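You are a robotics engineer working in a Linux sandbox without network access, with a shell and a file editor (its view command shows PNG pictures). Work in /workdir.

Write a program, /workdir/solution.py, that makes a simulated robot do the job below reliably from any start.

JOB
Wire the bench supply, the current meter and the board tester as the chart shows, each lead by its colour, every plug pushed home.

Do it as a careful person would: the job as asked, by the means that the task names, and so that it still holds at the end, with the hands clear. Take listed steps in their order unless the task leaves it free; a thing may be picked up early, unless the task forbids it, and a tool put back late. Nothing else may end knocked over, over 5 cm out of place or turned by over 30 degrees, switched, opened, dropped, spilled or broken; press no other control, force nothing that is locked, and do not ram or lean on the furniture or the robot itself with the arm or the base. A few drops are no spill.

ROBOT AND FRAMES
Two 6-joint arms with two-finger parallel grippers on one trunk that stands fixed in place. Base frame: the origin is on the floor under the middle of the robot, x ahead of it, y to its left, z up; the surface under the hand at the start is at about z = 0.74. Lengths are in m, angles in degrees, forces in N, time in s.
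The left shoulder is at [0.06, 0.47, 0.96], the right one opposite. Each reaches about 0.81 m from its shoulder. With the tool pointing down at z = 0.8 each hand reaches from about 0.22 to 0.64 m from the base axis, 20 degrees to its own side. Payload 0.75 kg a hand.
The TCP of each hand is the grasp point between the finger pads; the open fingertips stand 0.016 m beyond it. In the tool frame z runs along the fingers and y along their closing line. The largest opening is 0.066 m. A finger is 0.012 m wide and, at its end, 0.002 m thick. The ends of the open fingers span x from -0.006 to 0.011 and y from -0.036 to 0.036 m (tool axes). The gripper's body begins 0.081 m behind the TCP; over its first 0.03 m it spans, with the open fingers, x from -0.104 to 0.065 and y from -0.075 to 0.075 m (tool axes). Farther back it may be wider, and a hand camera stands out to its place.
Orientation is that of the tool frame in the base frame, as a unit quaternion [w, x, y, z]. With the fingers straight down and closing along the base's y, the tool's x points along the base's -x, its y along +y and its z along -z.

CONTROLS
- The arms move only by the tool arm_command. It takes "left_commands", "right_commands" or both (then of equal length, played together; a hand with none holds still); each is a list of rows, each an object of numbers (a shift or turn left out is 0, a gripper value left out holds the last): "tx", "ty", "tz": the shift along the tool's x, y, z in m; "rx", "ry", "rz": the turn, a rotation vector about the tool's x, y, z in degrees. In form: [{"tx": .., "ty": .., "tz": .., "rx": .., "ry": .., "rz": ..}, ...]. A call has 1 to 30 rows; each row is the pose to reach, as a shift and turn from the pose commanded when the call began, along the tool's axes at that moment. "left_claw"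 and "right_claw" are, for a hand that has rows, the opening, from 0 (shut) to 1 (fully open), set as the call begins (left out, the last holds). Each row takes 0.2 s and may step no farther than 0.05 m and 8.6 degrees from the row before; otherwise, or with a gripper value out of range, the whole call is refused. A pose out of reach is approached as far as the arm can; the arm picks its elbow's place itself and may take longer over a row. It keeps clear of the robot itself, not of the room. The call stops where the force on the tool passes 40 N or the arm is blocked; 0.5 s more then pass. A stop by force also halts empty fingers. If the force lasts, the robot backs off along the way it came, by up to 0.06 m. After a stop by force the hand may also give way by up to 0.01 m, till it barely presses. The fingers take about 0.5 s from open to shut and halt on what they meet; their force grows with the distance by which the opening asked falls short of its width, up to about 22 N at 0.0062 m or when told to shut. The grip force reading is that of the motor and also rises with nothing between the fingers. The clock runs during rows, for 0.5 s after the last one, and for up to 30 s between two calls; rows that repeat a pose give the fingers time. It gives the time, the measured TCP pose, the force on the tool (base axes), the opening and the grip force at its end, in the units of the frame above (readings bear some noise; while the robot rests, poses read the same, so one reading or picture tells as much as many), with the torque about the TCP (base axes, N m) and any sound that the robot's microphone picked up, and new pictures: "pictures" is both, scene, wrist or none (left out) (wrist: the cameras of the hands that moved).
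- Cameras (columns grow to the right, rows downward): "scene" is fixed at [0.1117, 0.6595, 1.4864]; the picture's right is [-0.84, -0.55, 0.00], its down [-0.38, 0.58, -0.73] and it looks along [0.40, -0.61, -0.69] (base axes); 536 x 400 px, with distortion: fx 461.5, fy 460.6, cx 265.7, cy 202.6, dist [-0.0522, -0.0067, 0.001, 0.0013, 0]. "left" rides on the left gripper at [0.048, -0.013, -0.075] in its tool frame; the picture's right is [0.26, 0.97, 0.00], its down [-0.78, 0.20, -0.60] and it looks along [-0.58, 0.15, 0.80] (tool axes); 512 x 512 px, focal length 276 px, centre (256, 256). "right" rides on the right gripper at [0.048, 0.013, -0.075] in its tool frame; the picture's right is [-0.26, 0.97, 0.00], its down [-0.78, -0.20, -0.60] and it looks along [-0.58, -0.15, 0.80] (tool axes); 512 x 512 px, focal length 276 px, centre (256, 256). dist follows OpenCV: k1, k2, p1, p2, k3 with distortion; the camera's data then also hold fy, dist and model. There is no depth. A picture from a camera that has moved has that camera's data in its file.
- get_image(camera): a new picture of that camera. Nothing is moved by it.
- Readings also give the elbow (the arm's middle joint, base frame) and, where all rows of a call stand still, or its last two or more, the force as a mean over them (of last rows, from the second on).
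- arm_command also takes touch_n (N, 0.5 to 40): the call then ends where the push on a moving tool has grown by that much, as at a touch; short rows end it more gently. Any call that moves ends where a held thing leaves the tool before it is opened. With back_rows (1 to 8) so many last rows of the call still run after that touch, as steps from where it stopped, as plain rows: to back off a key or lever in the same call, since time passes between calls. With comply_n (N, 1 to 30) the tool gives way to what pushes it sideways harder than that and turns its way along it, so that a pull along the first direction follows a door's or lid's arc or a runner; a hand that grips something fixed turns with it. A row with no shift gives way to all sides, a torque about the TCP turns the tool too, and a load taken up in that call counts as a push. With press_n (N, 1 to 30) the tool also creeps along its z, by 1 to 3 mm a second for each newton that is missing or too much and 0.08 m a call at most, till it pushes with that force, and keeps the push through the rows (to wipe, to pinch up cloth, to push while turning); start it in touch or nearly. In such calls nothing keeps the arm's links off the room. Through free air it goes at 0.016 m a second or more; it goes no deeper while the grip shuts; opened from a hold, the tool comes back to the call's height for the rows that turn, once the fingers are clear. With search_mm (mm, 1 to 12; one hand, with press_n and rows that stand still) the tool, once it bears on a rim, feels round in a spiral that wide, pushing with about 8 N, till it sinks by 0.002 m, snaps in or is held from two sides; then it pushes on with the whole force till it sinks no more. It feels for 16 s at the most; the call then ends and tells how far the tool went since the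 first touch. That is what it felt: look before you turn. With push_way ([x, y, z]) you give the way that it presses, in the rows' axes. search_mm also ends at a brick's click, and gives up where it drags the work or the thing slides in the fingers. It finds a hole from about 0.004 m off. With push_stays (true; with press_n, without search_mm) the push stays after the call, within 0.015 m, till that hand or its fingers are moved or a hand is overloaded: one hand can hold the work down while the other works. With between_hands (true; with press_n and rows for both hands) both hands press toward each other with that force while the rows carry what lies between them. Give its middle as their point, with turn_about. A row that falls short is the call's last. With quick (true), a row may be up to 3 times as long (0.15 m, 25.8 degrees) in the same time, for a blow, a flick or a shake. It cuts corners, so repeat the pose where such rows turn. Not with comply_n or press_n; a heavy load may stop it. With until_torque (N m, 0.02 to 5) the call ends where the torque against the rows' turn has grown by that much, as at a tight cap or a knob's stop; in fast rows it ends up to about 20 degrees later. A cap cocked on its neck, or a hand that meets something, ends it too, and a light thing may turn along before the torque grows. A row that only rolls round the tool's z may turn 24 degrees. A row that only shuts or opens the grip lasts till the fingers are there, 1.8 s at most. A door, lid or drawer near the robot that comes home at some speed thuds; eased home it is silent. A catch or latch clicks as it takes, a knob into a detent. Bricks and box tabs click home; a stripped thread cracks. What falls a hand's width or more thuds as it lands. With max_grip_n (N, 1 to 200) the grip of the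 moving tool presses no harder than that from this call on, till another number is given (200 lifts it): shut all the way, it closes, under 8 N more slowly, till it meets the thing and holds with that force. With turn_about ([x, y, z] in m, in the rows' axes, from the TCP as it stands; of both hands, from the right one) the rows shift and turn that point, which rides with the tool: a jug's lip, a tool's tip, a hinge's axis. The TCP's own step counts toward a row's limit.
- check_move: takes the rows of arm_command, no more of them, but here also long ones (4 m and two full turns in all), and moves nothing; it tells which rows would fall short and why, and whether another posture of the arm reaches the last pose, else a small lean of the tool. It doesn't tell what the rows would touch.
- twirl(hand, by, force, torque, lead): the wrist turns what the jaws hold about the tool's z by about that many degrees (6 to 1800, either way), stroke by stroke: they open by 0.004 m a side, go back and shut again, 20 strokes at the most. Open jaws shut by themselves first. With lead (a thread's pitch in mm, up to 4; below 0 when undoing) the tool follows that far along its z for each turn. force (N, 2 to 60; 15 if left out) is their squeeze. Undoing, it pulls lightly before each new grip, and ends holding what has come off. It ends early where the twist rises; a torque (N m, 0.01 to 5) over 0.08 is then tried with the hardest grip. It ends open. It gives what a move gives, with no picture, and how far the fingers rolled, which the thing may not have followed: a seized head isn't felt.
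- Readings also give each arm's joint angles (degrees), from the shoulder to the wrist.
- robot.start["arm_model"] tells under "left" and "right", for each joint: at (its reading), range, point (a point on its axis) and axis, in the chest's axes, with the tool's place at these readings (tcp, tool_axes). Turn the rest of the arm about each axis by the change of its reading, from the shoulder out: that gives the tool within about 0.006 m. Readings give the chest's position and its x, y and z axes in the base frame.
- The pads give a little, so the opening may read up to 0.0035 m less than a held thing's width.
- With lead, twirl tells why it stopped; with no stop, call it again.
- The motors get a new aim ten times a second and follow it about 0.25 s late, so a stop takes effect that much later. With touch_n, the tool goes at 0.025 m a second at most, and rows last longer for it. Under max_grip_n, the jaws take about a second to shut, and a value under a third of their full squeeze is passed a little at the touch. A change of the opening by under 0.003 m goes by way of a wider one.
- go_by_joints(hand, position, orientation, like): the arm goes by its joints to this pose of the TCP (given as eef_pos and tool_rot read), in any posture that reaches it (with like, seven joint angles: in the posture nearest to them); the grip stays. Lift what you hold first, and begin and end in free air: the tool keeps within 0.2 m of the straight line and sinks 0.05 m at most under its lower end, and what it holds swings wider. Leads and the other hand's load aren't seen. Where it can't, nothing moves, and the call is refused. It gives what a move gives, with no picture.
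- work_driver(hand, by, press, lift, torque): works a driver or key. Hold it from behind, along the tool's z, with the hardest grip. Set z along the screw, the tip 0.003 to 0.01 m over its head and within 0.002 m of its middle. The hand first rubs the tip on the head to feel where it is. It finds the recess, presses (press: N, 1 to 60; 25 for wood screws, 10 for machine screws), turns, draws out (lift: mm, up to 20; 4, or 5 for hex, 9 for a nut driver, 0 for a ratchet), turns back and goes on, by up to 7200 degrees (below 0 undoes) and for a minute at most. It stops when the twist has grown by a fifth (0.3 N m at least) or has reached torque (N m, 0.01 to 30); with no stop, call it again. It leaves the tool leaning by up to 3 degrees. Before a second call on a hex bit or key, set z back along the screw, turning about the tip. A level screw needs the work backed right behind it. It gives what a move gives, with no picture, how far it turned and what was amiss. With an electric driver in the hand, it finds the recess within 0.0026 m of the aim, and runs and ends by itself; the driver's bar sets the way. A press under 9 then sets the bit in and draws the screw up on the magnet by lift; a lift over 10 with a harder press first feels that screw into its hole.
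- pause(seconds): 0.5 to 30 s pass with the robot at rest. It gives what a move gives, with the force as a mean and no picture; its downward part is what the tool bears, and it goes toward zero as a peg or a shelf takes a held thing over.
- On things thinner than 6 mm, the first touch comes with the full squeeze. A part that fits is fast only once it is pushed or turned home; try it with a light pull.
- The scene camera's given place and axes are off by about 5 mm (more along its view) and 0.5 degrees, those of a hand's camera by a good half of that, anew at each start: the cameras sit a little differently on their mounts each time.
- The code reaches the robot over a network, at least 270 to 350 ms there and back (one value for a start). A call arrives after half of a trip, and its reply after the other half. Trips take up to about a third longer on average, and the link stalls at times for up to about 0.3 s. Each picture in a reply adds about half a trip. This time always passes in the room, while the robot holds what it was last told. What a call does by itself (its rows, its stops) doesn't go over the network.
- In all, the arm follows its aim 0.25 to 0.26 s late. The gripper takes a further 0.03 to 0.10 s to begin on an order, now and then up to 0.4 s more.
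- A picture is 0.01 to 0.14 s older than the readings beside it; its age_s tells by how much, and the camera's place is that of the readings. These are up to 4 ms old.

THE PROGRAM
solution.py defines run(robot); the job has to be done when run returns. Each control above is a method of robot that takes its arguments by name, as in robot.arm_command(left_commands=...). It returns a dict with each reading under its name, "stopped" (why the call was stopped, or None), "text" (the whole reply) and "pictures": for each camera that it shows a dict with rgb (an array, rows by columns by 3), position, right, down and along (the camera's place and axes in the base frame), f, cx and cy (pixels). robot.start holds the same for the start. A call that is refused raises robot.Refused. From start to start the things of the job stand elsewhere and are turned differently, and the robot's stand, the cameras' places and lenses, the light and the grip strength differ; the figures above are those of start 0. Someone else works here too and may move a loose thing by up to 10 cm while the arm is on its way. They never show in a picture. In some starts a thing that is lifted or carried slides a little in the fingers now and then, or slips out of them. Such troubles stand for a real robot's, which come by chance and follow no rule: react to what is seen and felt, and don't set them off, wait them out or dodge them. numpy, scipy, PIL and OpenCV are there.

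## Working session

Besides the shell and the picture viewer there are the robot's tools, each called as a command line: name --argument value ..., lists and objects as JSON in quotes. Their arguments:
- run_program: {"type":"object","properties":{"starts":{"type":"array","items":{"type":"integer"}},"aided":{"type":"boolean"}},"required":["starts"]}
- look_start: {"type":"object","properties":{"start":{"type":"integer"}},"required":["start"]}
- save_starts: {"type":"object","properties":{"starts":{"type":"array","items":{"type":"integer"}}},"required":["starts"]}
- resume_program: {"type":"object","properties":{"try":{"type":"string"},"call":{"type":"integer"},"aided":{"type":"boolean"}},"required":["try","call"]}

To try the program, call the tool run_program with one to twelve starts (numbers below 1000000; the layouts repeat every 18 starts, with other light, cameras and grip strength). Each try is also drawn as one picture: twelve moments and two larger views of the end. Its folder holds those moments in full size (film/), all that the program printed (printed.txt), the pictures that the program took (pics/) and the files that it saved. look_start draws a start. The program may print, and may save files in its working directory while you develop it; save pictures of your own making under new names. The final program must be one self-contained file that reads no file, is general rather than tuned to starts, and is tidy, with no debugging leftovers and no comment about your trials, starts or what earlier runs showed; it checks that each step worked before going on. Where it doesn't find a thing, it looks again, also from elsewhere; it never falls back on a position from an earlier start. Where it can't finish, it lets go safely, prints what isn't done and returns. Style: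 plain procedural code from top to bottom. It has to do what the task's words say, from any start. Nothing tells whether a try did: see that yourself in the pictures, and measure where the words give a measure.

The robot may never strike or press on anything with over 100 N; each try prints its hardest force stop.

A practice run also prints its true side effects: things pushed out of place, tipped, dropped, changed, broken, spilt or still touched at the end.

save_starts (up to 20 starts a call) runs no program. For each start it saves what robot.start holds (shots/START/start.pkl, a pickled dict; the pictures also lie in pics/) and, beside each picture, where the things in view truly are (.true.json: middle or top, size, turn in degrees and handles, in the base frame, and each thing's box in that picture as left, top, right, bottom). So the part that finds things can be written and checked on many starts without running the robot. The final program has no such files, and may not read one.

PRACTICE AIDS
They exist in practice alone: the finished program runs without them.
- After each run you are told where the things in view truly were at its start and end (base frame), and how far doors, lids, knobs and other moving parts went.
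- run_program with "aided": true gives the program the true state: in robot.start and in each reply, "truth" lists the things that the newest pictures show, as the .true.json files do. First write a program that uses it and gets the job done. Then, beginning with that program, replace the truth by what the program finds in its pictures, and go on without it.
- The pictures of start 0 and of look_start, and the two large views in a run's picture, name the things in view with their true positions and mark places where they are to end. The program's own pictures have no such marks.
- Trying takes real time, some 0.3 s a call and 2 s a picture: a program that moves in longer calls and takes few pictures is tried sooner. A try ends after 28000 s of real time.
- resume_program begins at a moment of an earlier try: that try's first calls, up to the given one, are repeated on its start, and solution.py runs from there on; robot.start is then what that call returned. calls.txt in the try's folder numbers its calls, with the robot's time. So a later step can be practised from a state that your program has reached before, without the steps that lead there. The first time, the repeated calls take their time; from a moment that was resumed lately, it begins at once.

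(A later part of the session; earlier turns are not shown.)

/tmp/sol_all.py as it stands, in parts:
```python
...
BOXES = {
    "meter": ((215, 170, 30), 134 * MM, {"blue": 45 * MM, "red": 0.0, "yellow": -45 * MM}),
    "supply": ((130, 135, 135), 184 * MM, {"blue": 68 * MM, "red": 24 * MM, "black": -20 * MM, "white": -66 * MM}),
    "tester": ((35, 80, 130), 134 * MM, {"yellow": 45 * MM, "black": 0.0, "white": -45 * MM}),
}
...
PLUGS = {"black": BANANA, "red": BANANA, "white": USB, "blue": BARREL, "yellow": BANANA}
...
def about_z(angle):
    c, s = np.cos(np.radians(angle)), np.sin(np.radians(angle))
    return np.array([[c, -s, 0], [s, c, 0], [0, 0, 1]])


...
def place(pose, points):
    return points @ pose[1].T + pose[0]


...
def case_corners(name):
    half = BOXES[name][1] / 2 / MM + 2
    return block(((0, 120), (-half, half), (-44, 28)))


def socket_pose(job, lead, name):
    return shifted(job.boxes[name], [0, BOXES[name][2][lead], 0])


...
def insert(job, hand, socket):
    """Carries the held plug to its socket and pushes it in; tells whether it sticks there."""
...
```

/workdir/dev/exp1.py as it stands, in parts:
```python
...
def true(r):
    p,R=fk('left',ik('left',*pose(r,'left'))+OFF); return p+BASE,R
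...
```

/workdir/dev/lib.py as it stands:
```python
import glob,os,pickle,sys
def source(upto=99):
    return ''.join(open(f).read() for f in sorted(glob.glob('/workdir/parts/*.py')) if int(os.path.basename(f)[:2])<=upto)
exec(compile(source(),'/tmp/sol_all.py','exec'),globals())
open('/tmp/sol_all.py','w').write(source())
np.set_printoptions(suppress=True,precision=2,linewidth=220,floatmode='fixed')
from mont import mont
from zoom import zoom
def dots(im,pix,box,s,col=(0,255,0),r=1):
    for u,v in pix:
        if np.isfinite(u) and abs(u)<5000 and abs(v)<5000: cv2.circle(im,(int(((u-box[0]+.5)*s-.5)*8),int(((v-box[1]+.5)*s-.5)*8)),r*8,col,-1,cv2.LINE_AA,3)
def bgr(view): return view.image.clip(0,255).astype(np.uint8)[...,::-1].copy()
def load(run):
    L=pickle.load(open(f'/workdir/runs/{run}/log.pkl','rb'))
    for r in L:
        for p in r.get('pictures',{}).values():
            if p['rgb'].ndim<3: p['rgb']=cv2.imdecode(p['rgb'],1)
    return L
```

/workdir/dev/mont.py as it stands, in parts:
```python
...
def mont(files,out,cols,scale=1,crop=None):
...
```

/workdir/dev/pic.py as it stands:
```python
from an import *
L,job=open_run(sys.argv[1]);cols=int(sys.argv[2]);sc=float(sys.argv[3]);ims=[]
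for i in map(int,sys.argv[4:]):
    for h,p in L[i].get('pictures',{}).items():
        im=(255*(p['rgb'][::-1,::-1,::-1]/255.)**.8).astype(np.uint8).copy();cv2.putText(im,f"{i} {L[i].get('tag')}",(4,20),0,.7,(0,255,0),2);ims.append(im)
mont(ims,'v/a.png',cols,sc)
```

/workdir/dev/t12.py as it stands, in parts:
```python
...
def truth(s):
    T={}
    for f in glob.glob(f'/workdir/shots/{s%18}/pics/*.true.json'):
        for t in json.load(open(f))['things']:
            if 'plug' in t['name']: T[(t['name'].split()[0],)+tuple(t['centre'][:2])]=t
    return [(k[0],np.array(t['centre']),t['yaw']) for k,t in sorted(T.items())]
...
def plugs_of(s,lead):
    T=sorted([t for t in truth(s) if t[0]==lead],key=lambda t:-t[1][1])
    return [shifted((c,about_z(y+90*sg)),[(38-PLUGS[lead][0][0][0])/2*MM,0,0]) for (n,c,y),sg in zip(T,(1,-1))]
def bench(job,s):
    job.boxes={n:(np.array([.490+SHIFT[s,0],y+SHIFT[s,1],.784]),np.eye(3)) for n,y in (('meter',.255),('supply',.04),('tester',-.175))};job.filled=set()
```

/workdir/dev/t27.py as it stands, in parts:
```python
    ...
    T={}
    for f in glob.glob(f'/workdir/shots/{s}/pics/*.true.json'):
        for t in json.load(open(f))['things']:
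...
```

View /workdir/v/a.png

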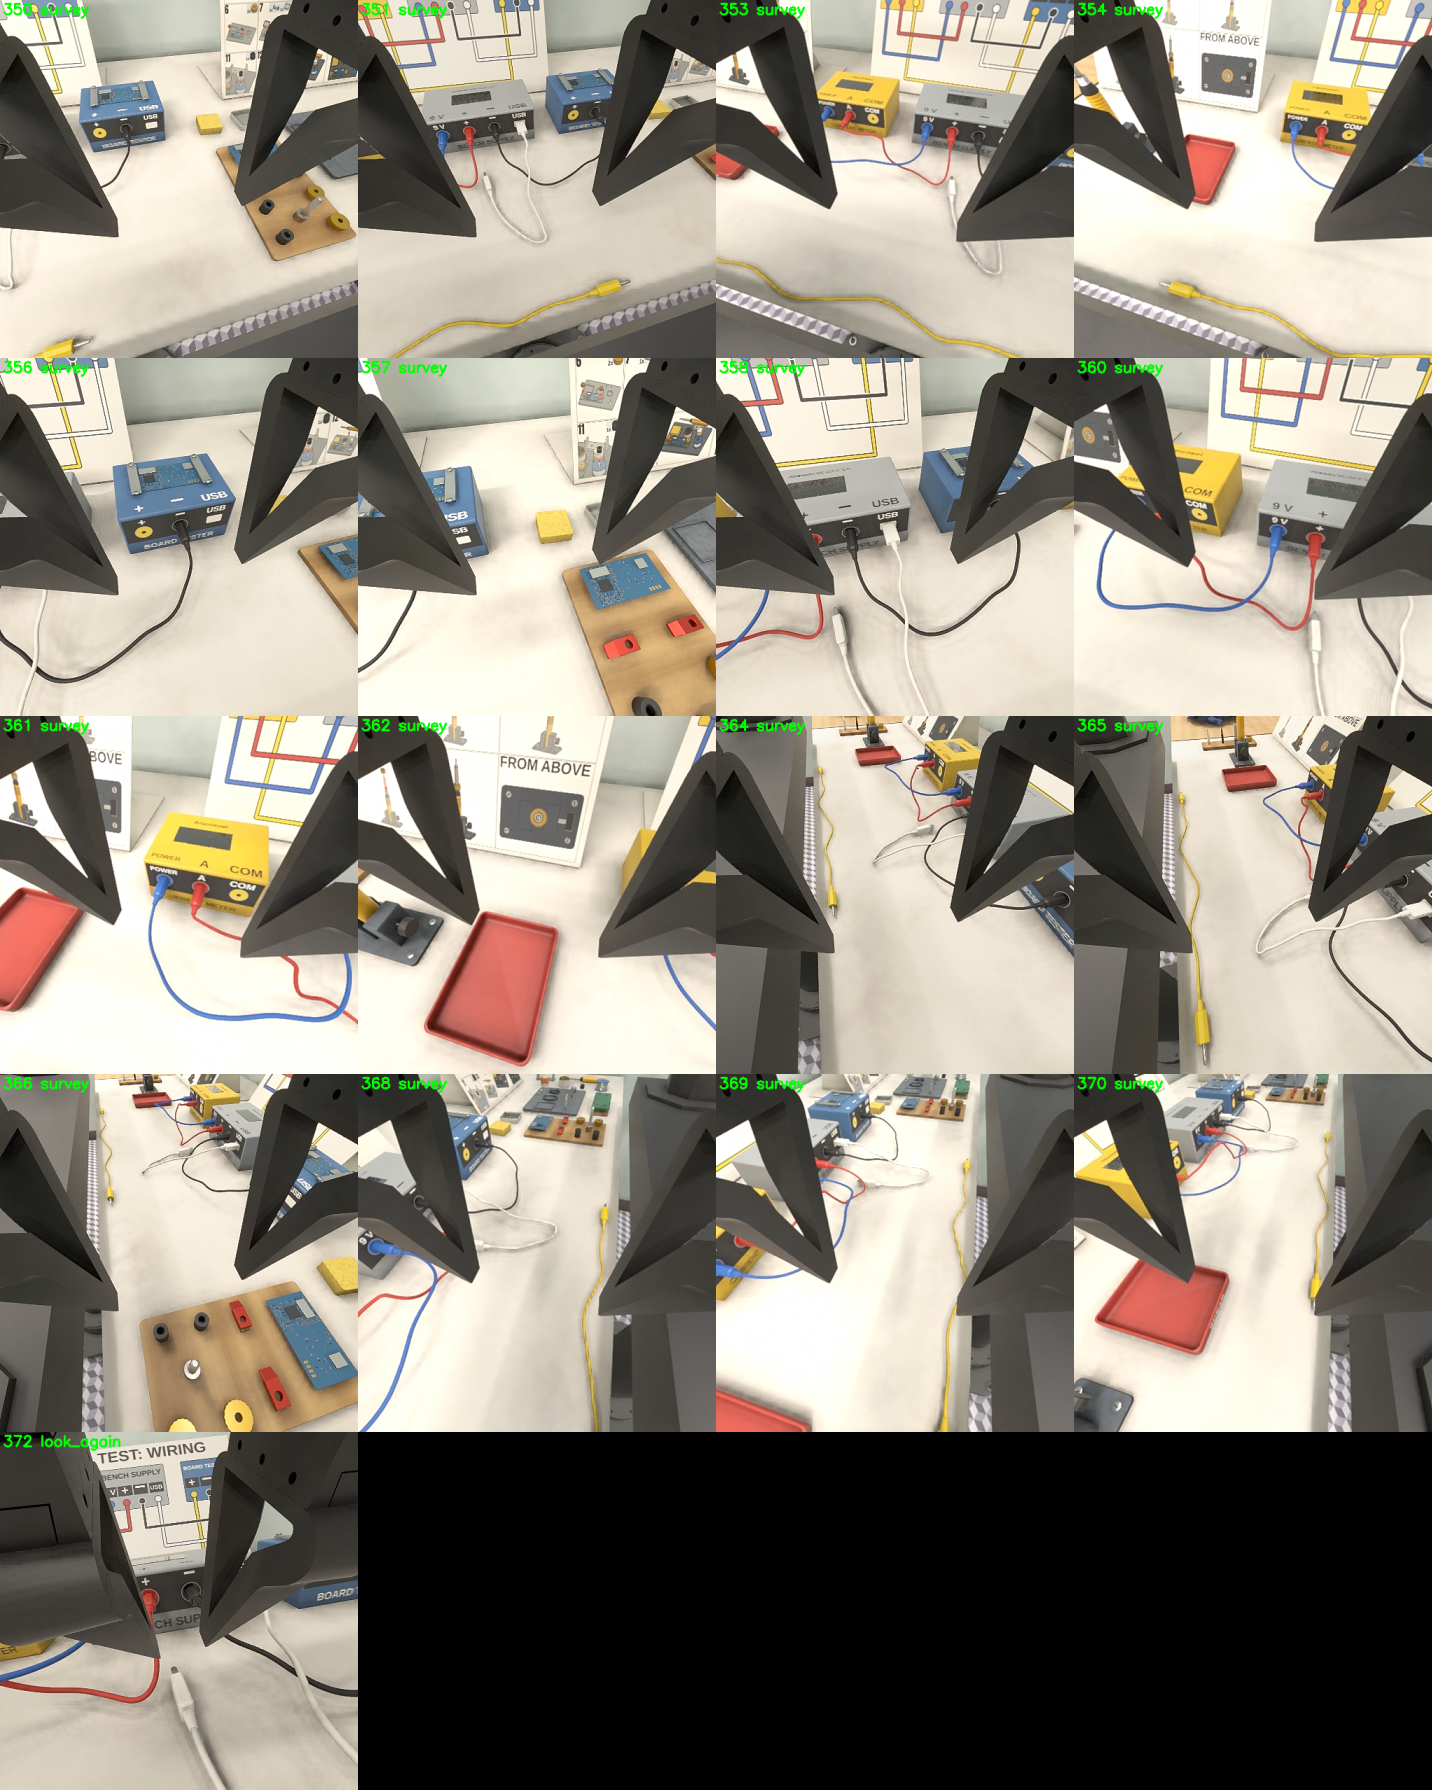

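```bash
cd /workdir; grep -n " survey .black red" runs/016_start12/events.txt; python3 dev/ev.py 016_start12 28 290 | grep -v "measure_held  -> True\|close_on  -> True"; python3 dev/pic.py 016_start12 4 0.7 $(seq 28 34) $(seq 112 123) $(seq 227 232)
```

```text
3:28 survey [black red white blue yellow] -> None  [(469.8,-197.1,745.9 h-82 t0) (435.2,167.3,745.9 h90 t0)] [(355.0,-152.6,745.9 h-94 t0) (385.9,212.8,745.9 h84 t0)] [(411.0,-349.0,744.3 h-98 t0) (455.8,14.2,744.3 h84 t0)] [(344.5,-44.8,745.9 h-91 t0) (355.7,322.1,745.9 h89 t0)] [(256.7,-234.0,745.9 h-96 t0) (306.9,253.8,745.9 h83 t0)]
28 survey [black red white blue yellow] -> None  [(469.8,-197.1 h-82) (435.2,167.3 h90)] [(355.0,-152.6 h-94) (385.9,212.8 h84)] [(411.0,-349.0 h-98)
49 plug_in black-supply
49   direct_grip  -> left p30 r-6 direct
49   look_again left (435.2,167.3 h90) -> (435.7,168.3 h89) 134/0.42 127/0.30 114/0.43 120/0.83
51   pick_up  -> True 136/0.81
59   insert  -> False
62     push  -> 13.5
82   put_down
86   direct_grip  -> right p30 r0 direct
86   look_again right (317.6,-13.6 h85) -> (316.1,-12.8 h74) 121/0.93 125/0.40 133/0.55 119/0.45
88   pick_up  -> True 135/1.00
93   insert  -> True
97     push  -> 16.8
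111       ! snap
116   make_fast
116     inspect black-supply -> (-0.1,0.2,-0.0 h-1) 121/0.78
117 plug_in black-tester
117   direct_grip
117   lifting_grip
117 plug_in white-supply
117   direct_grip
117   lifting_grip  -> right p5 r-24 FETCH
117   look_again right (455.8,14.2 h84) -> None 134/0.87 132/0.14
118   survey [white] -> None  [(410.2,-350.7 h-94) (443.7,13.0 h79)]
150   direct_grip
150   lifting_grip  -> left p-10 r-20 FETCH
150   look_again left (443.7,13.0 h79) -> (444.8,13.2 h79) 162/0.82 172/0.56 162/0.83
152   pick_up  -> True 197/0.81
161   put_down
165   direct_grip  -> right p30 r0 direct
165   look_again right (317.3,-59.6 h85) -> (308.7,-50.3 h107) 183/0.39 190/0.29 158/0.27 161/0.34
167   pick_up  -> True 180/0.81
176   insert  -> True
180     push  -> 9.4
191       ! snap
196   make_fast
196     inspect white-supply -> (-0.0,-0.1,0.2 h-0 t1) 135/0.96
197 plug_in white-tester
197   direct_grip  -> right p25 r6 direct
197   look_again right (410.2,-350.7 h-94) -> (422.8,-361.8 h-73) 145/0.78 178/0.47 160/0.22
199   pick_up  -> True 183/0.95
208   insert  -> True
211     push  -> 9.4
221       ! snap
226   make_fast
226     inspect white-tester -> (-0.0,0.3,0.2 h-0 t1) 135/0.94
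227 plug_in red-supply
227   direct_grip  -> right p30 r0 direct
227   look_again right (355.0,-152.6 h-94) -> None 123/0.69 121/0.00
229   survey [red] -> None  [(385.7,213.3 h85) (382.8,-152.8 h-78)]
252   direct_grip  -> right p30 r0 direct
252   look_again right (382.8,-152.8 h-78) -> (382.3,-153.1 h-78) 110/0.36 119/0.73
254   pick_up  -> True 135/0.66
263   insert  -> True
263     ! pop
266     push  -> 17.4
280       ! snap
285   make_fast
285     inspect red-supply -> (0.2,0.3,0.1 h0) 120/0.72
286 plug_in red-meter
286   direct_grip  -> left p30 r0 direct
286   look_again left (385.7,213.3 h85) -> (397.0,254.8 h73) 58/0.03 37/0.13 89/0.19 124/0.27
288   direct_grip  -> left p30 r0 direct
288   look_again left (397.0,254.8 h73) -> (397.0,254.2 h73) 122/0.98 124/0.57 118/0.51 122/0.98
289   pick_up  -> True 136/0.88
```

View /workdir/v/a.png

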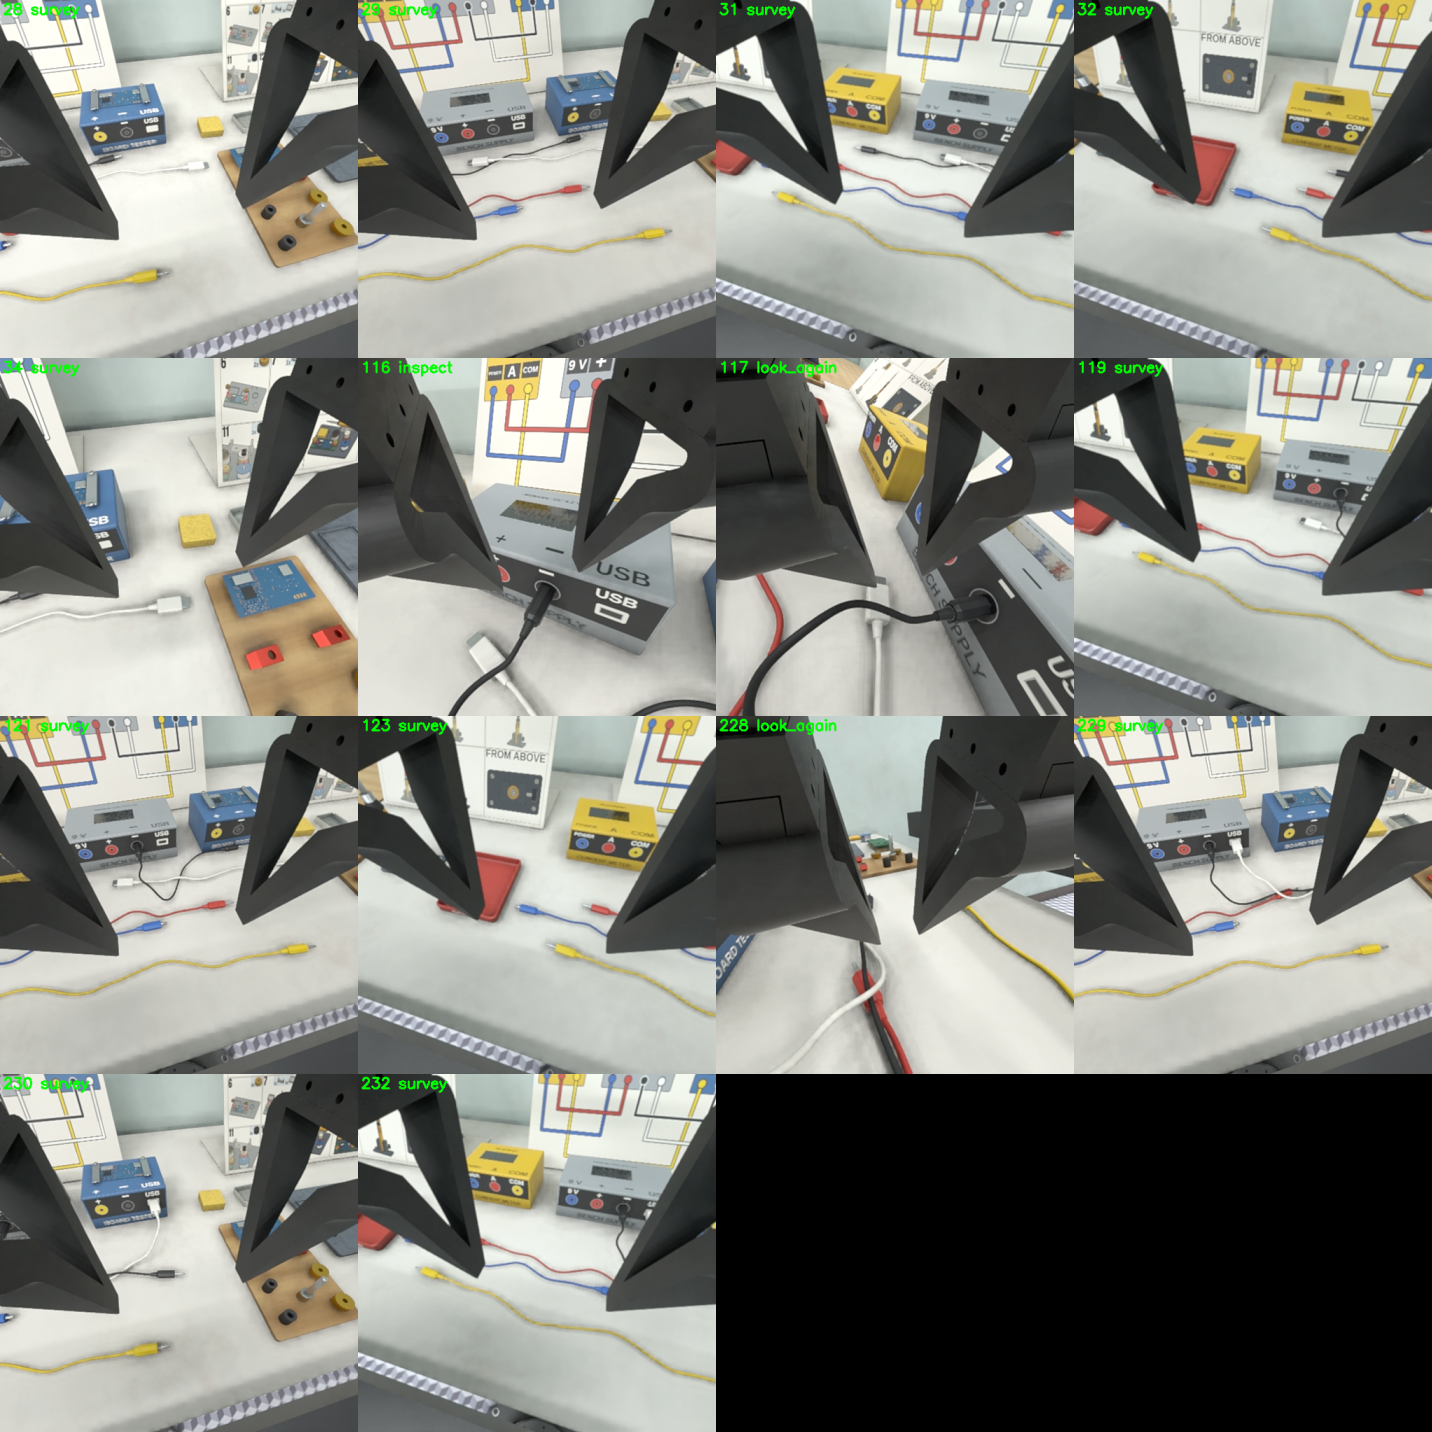

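```bash
cd /workdir; cat > dev/t32.py <<'E'
import sys; sys.path.insert(0,'dev')
from t12 import *
ims=[]
COL={'red':(0,0,220),'blue':(220,90,0),'yellow':(0,200,220),'black':(0,0,0),'white':(150,150,150)}
def px(p): return (int(500-p[1]*1000*.9-30),int((0.62-p[0])*1000*.9))
names=set()
for s in range(18):
    im=np.full((420,940,3),255,np.uint8)
    job=SimpleNamespace();bench(job,s)
    for n,b in job.boxes.items():
        c=place(b,case_corners(n));cv2.rectangle(im,px(c.min(0)),px(c.max(0)),(90,90,90),2)
        for l in BOXES[n][2]: cv2.circle(im,px(socket_pose(job,l,n)[0]),6,COL[l],-1)
    for x in (.2,.3,.4): cv2.line(im,px((x,.5)),px((x,-.5)),(220,220,220),1)
    T={}
    for f in glob.glob(f'/workdir/shots/{s}/pics/*.true.json'):
        for t in json.load(open(f))['things']:
            if 'patch' not in t['name']: T[t['name']]=t
    for n,t in T.items():
        names.add(n)
        c=t.get('centre') or t.get('top');sz=t.get('size',[.02,.02])
        pts=[px(np.array(c[:2])+about_z(t.get('yaw',0))[:2,:2]@[a*sz[0]/2,b*sz[1]/2]) for a,b in((1,1),(1,-1),(-1,-1),(-1,1))]
        cv2.polylines(im,[np.array(pts)],True,(0,140,0),1);cv2.putText(im,n[:12],px(c),0,.5,(0,140,0))
    for l in PLUGS:
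        P=plugs_of(s,l)
        for p in P: cv2.line(im,px(place(p,np.array([.012,0,0]))),px(place(p,np.array([-.035,0,0]))),COL[l],9)
        if len(P)==2: cv2.line(im,px(P[0][0]),px(P[1][0]),COL[l],2)
    cv2.putText(im,str(s),(5,30),0,1,(0,0,0),2);cv2.rectangle(im,(0,0),(939,419),(0,0,0),1)
    ims.append(im)
mont(ims,'v/a.png',3,.55)
print(names)
E
python3 dev/t32.py
```

```text
{'scrap tray', 'black spacer', 'red toe clamp'}
```

View /workdir/v/a.png

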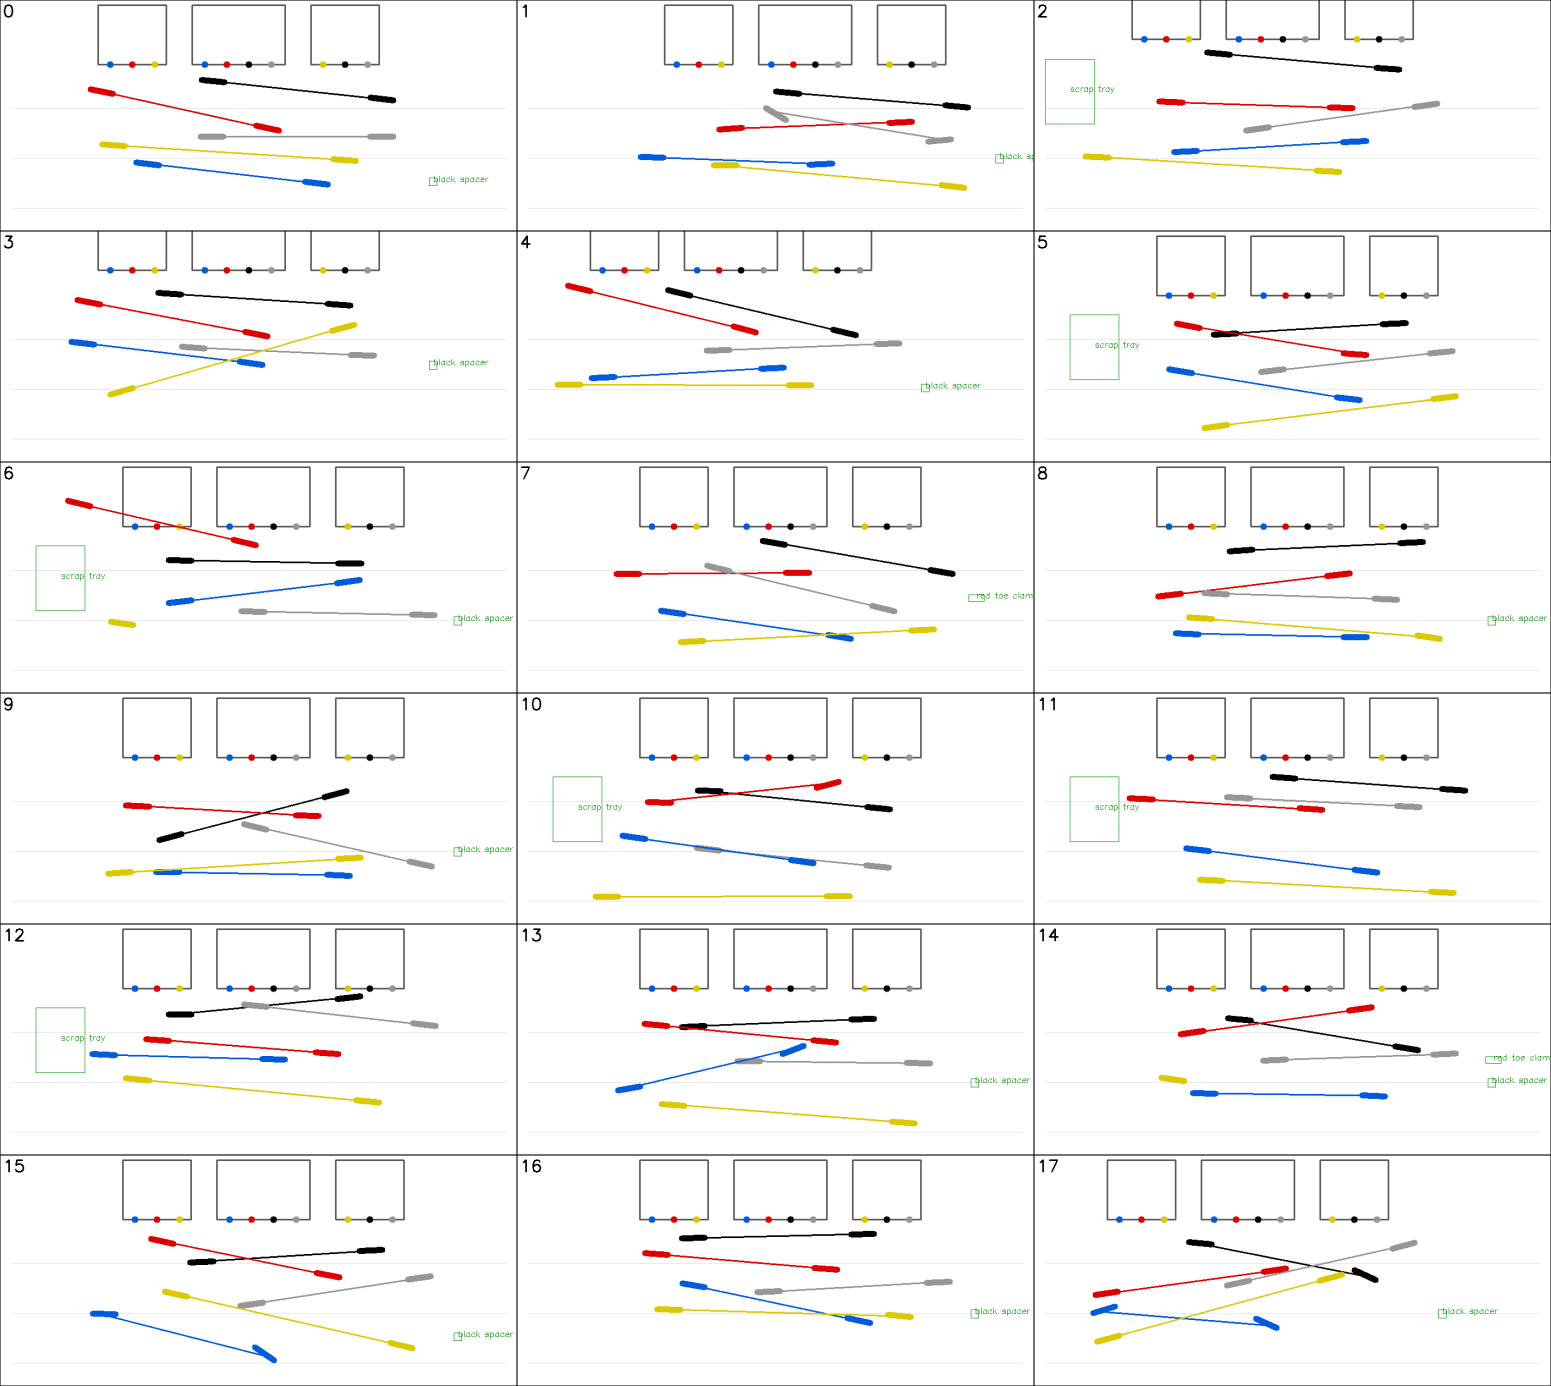

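```bash
cd /workdir; ls shots/6/pics; python3 - <<'E'
import sys; sys.path.insert(0,'dev')
from t12 import *
for n,c,y in truth(6): print(n,c,y)
ims=[cv2.imread(f'shots/{s}/pics/000_scene.png')[100:,60:460] for s in (6,5,17,3,15,9)]
mont(ims,'v/a.png',3,1.3)
E
```

```text
000_left.json
000_left.png
000_left.true.json
000_right.json
000_right.png
000_right.true.json
000_scene.json
000_scene.png
000_scene.true.json
black [ 0.41 -0.18  0.75] -1.0
black [0.42 0.16 0.75] -1.0
blue [0.34 0.16 0.75] 7.0
blue [ 0.38 -0.18  0.75] 7.0
red [0.46 0.03 0.75] -13.0
red [0.54 0.36 0.75] -13.0
white [ 0.31 -0.33  0.74] -1.0
white [0.32 0.01 0.74] -1.0
yellow [0.29 0.28 0.75] -9.0
```

View /workdir/v/a.png

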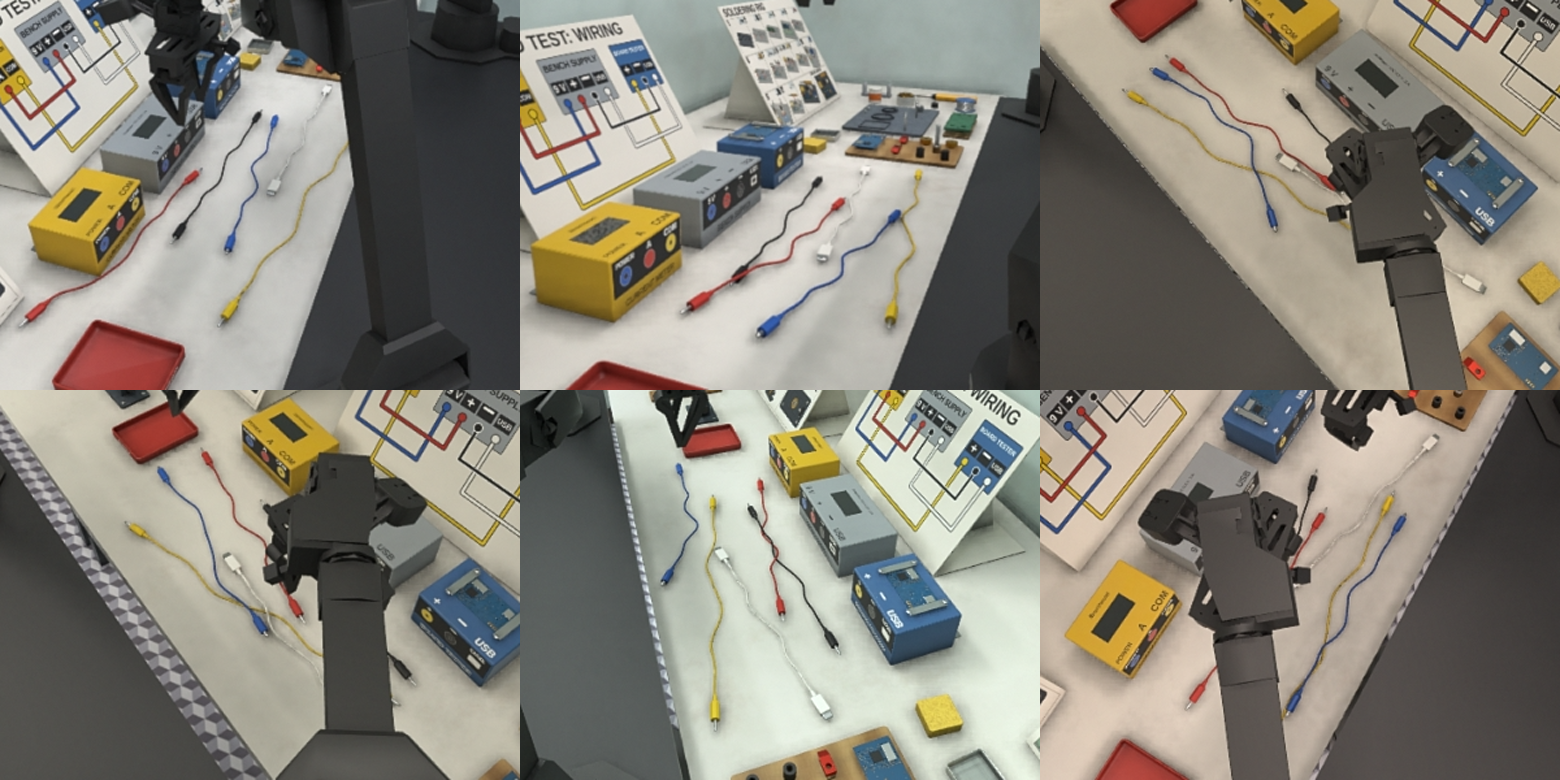

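```bash
cd /workdir; python3 dev/ev.py 016_start12 447 610 | grep -v "measure_held  -> True\|close_on  -> True" | cut -c1-130; python3 dev/ev.py 016_start16 309 360;  python3 dev/ev.py 016_start16 450 480; cat dev/t19.py
```

```text
447 make_fast
447   inspect white-tester -> None 135/0.28 129/0.29
449 make_fast
449   inspect yellow-tester -> (0.1,0.3,0.0 h-1) 120/0.73
450 make_fast
450   inspect white-supply -> (-1.9,1.1,0.2 h-4) 136/0.47
451   grip_seated  -> True
456   push  -> 8.8
467   inspect white-supply -> (-1.2,0.4,-0.0 h-2 t-1) 135/0.88
468   grip_seated  -> True
475   push  -> 8.6
486   inspect white-supply -> (-0.2,0.3,0.3 h-1 t1) 137/0.94
487 make_fast
487   inspect black-supply -> (-0.2,0.2,0.0 h-0) 121/0.72
488 make_fast
488   inspect red-supply -> (0.1,-0.1,-0.0 h0 t1) 124/0.73
490 make_fast
490   inspect blue-supply -> (-0.1,-0.3,0.1 h-0) 125/0.72
491 make_fast
491   inspect yellow-meter -> (0.1,-0.3,0.1 h0) 126/0.67
492 make_fast
492   inspect red-meter -> (-0.2,-0.4,0.1 h0) 126/0.64
493 make_fast
493   inspect blue-meter -> (0.1,-0.2,0.1 h1) 123/0.72
494 plug_in black-tester
494   survey [black] -> None  [(370.4,-99.9 h-161)]
516   direct_grip  -> right p20 r0 direct
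516   look_again right (370.4,-99.9 h-161) -> None 96/0.33 128/0.25 138/0.14 116/0.27
519   survey [black] -> None  [(370.6,-100.1 h-161)]
547   direct_grip  -> right p20 r0 direct
547   look_again right (370.6,-100.1 h-161) -> (367.4,-103.4 h-134) 127/0.22 137/0.15 126/0.17 116/0.28
550   direct_grip  -> right p20 r18 direct
550   look_again right (367.4,-103.4 h-134) -> (368.2,-102.9 h-154) 113/0.63 125/0.32 116/0.26
551   direct_grip  -> right p20 r0 direct
551   look_again right (368.2,-102.9 h-154) -> (366.5,-103.1 h-136) 80/0.29 130/0.25 134/0.15 120/0.28
552   direct_grip  -> right p20 r12 direct
552   look_again right (366.5,-103.1 h-136) -> (366.7,-102.2 h-153) 117/0.76 126/0.39 120/0.23
553   direct_grip  -> right p20 r0 direct
553   look_again right (366.7,-102.2 h-153) -> (366.4,-103.2 h-138) 71/0.37 129/0.18 111/0.19 119/0.33
554   direct_grip  -> right p20 r12 direct
554   look_again right (366.4,-103.2 h-138) -> (366.3,-102.2 h-152) 117/0.75 125/0.51 121/0.23
555   direct_grip  -> right p20 r0 direct
555   look_again right (366.3,-102.2 h-152) -> (367.1,-103.5 h-137) 130/0.22 97/0.22 115/0.21 119/0.34
556   direct_grip  -> right p20 r12 direct
556   look_again right (367.1,-103.5 h-137) -> (368.6,-101.3 h-151) 116/0.63 126/0.39 120/0.24
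557   direct_grip  -> right p20 r0 direct
557   look_again right (368.6,-101.3 h-151) -> None 80/0.29 108/0.20 129/0.33 119/0.31
558 make_fast
558   inspect white-tester -> None 135/0.27 129/0.30
561 make_fast
561   inspect yellow-tester -> (0.3,0.3,0.0 h-1) 121/0.74
562 make_fast
562   inspect white-supply -> (-1.0,0.3,-0.0 h0 t-1) 136/0.90
563   grip_seated  -> True
567   push  -> 8.3
578   inspect white-supply -> (-0.3,0.3,0.2 h-0 t1) 135/0.90
579 make_fast
579   inspect black-supply -> (-0.2,0.1,0.0 h-0) 121/0.73
580 make_fast
580   inspect red-supply -> (0.0,-0.1,-0.0 h0) 125/0.73
582 make_fast
582   inspect blue-supply -> (-0.1,-0.3,0.1 h0) 125/0.73
583 make_fast
583   inspect yellow-meter -> (0.0,-0.4,0.1 h0) 126/0.66
584 make_fast
584   inspect red-meter -> (-0.2,-0.4,0.1 h0) 125/0.62
585 make_fast
585   inspect blue-meter -> (0.1,-0.2,0.1 h1) 122/0.72
586 plug_in black-tester
586   survey [black] -> None  [(181.2,292.5 h89)]
608   direct_grip
608   lifting_grip
608 make_fast
608   inspect white-tester -> None 132/0.23 129/0.34
309 plug_in blue-supply
309   direct_grip  -> right p30 r0 direct
309   look_again right (289.1,-178.3 h-100) -> (283.8,-178.6 h-104) 113/0.76 117/0.64 113/0.75
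311   pick_up  -> True 133/0.51
316     close_on  -> True  gap 10.9 off [-1.   1.6 -0.2]
318   insert  -> True
320     measure_held  -> True 59/0.69 63/0.69 [ 2.3 -0.4 -2. ] [-1.8 -2.3 -1.1]
321     measure_held  -> True 63/0.76 [ 0.  -0.   0.1] [ 0.3 -1.2  0.1]
321     push  -> 10.6
340     measure_held  -> False 61/0.49 59/0.49 [0. 0. 0.] [0. 0. 0.]
343   make_fast
343     inspect blue-supply -> (-1.0,-0.0,-0.0 h0 t1) 117/0.48 113/0.31 119/0.51
345     grip_seated  -> True
351       close_on  -> True  gap 11.3 off [-3.1  0.2  0.3]
352     push  -> 10.6
354       ! snap
359     inspect blue-supply -> (0.7,0.0,0.0 h2 t1) 117/0.45
360 plug_in blue-meter
360   direct_grip  -> left p30 r0 direct
360   look_again left (363.2,179.6 h80) -> None 50/0.70 44/0.95 46/0.92 120/0.00
453   make_fast
453     inspect yellow-tester -> (0.0,0.3,0.1 h0) 119/0.67
454 make_fast
454   inspect white-tester -> (-0.8,0.1,0.0 h0 t-2) 133/0.80
455 make_fast
455   inspect black-tester -> (-1.3,0.1,-0.0 h-1) 119/0.73
456   grip_seated  -> True
458     close_on  -> True  gap 11.3 off [-1.9 -0.1 -0.4]
459   push  -> 16.2
470   inspect black-tester -> (-0.2,0.2,0.0 h-0) 120/0.58
471 make_fast
471   inspect yellow-tester -> (0.1,0.3,0.0 h0) 117/0.69
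472 make_fast
472   inspect white-supply -> (-0.1,-0.1,0.1 h-0 t1) 131/0.97
473 make_fast
473   inspect black-supply -> None 114/0.12 115/0.18
475 make_fast
475   inspect red-supply -> (0.0,-0.2,0.0 h-0) 120/0.71
477 make_fast
477   inspect blue-supply -> (0.0,0.0,-0.0 h3 t-1) 121/0.74
478 make_fast
478   inspect yellow-meter -> (0.3,-0.3,0.0 h0) 121/0.71
479 make_fast
479   inspect red-meter -> (0.4,-0.3,0.1 h-0) 121/0.59
480 make_fast
480   inspect blue-meter -> (0.3,-0.2,0.0 h0) 119/0.70
import sys; sys.path.insert(0,'dev')
from lib import *
from t12 import *
S0=pickle.load(open('shots/0/start.pkl','rb'));job=new_job(SimpleNamespace(start=S0))
for s in range(18):
    bench(job,s);out=[]
    for lead in PLUGS:
        for sock,plug in zip(sockets_of(lead),plugs_of(s,lead)):
            O=[]
            for hand in HANDS:
                for pitch in (30,35,25,40,20,15,10):
                    ins=insertion_roll(job,hand,sock,grip_pose(lead,pitch))
                    for roll in sorted(range(-36,37,3),key=abs):
                        if can_grip(job,hand,lead,plug,grip_pose(lead,pitch,roll)): O.append((ins is None,abs(roll),abs(pitch-30),hand[0],pitch,roll));break
            b=min(O,default=None)
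            if b is None or b[0] or b[1]>9: out.append(f'{lead[:3]}-{sock[1][:3]}(d{(job.boxes["meter"][0][0]-place(plug,MIDDLE)[0])/MM:.0f} y{plug[0][1]:.2f} h{heading(plug[1]):.0f}):{b and (b[0],)+b[3:]}')
    print(s,' '.join(out))
```

```bash
cd /workdir; python3 dev/pic.py 016_start12 4 0.7 447 448 449 450 465 480 $(seq 481 494)
```

```text
(no output)
```

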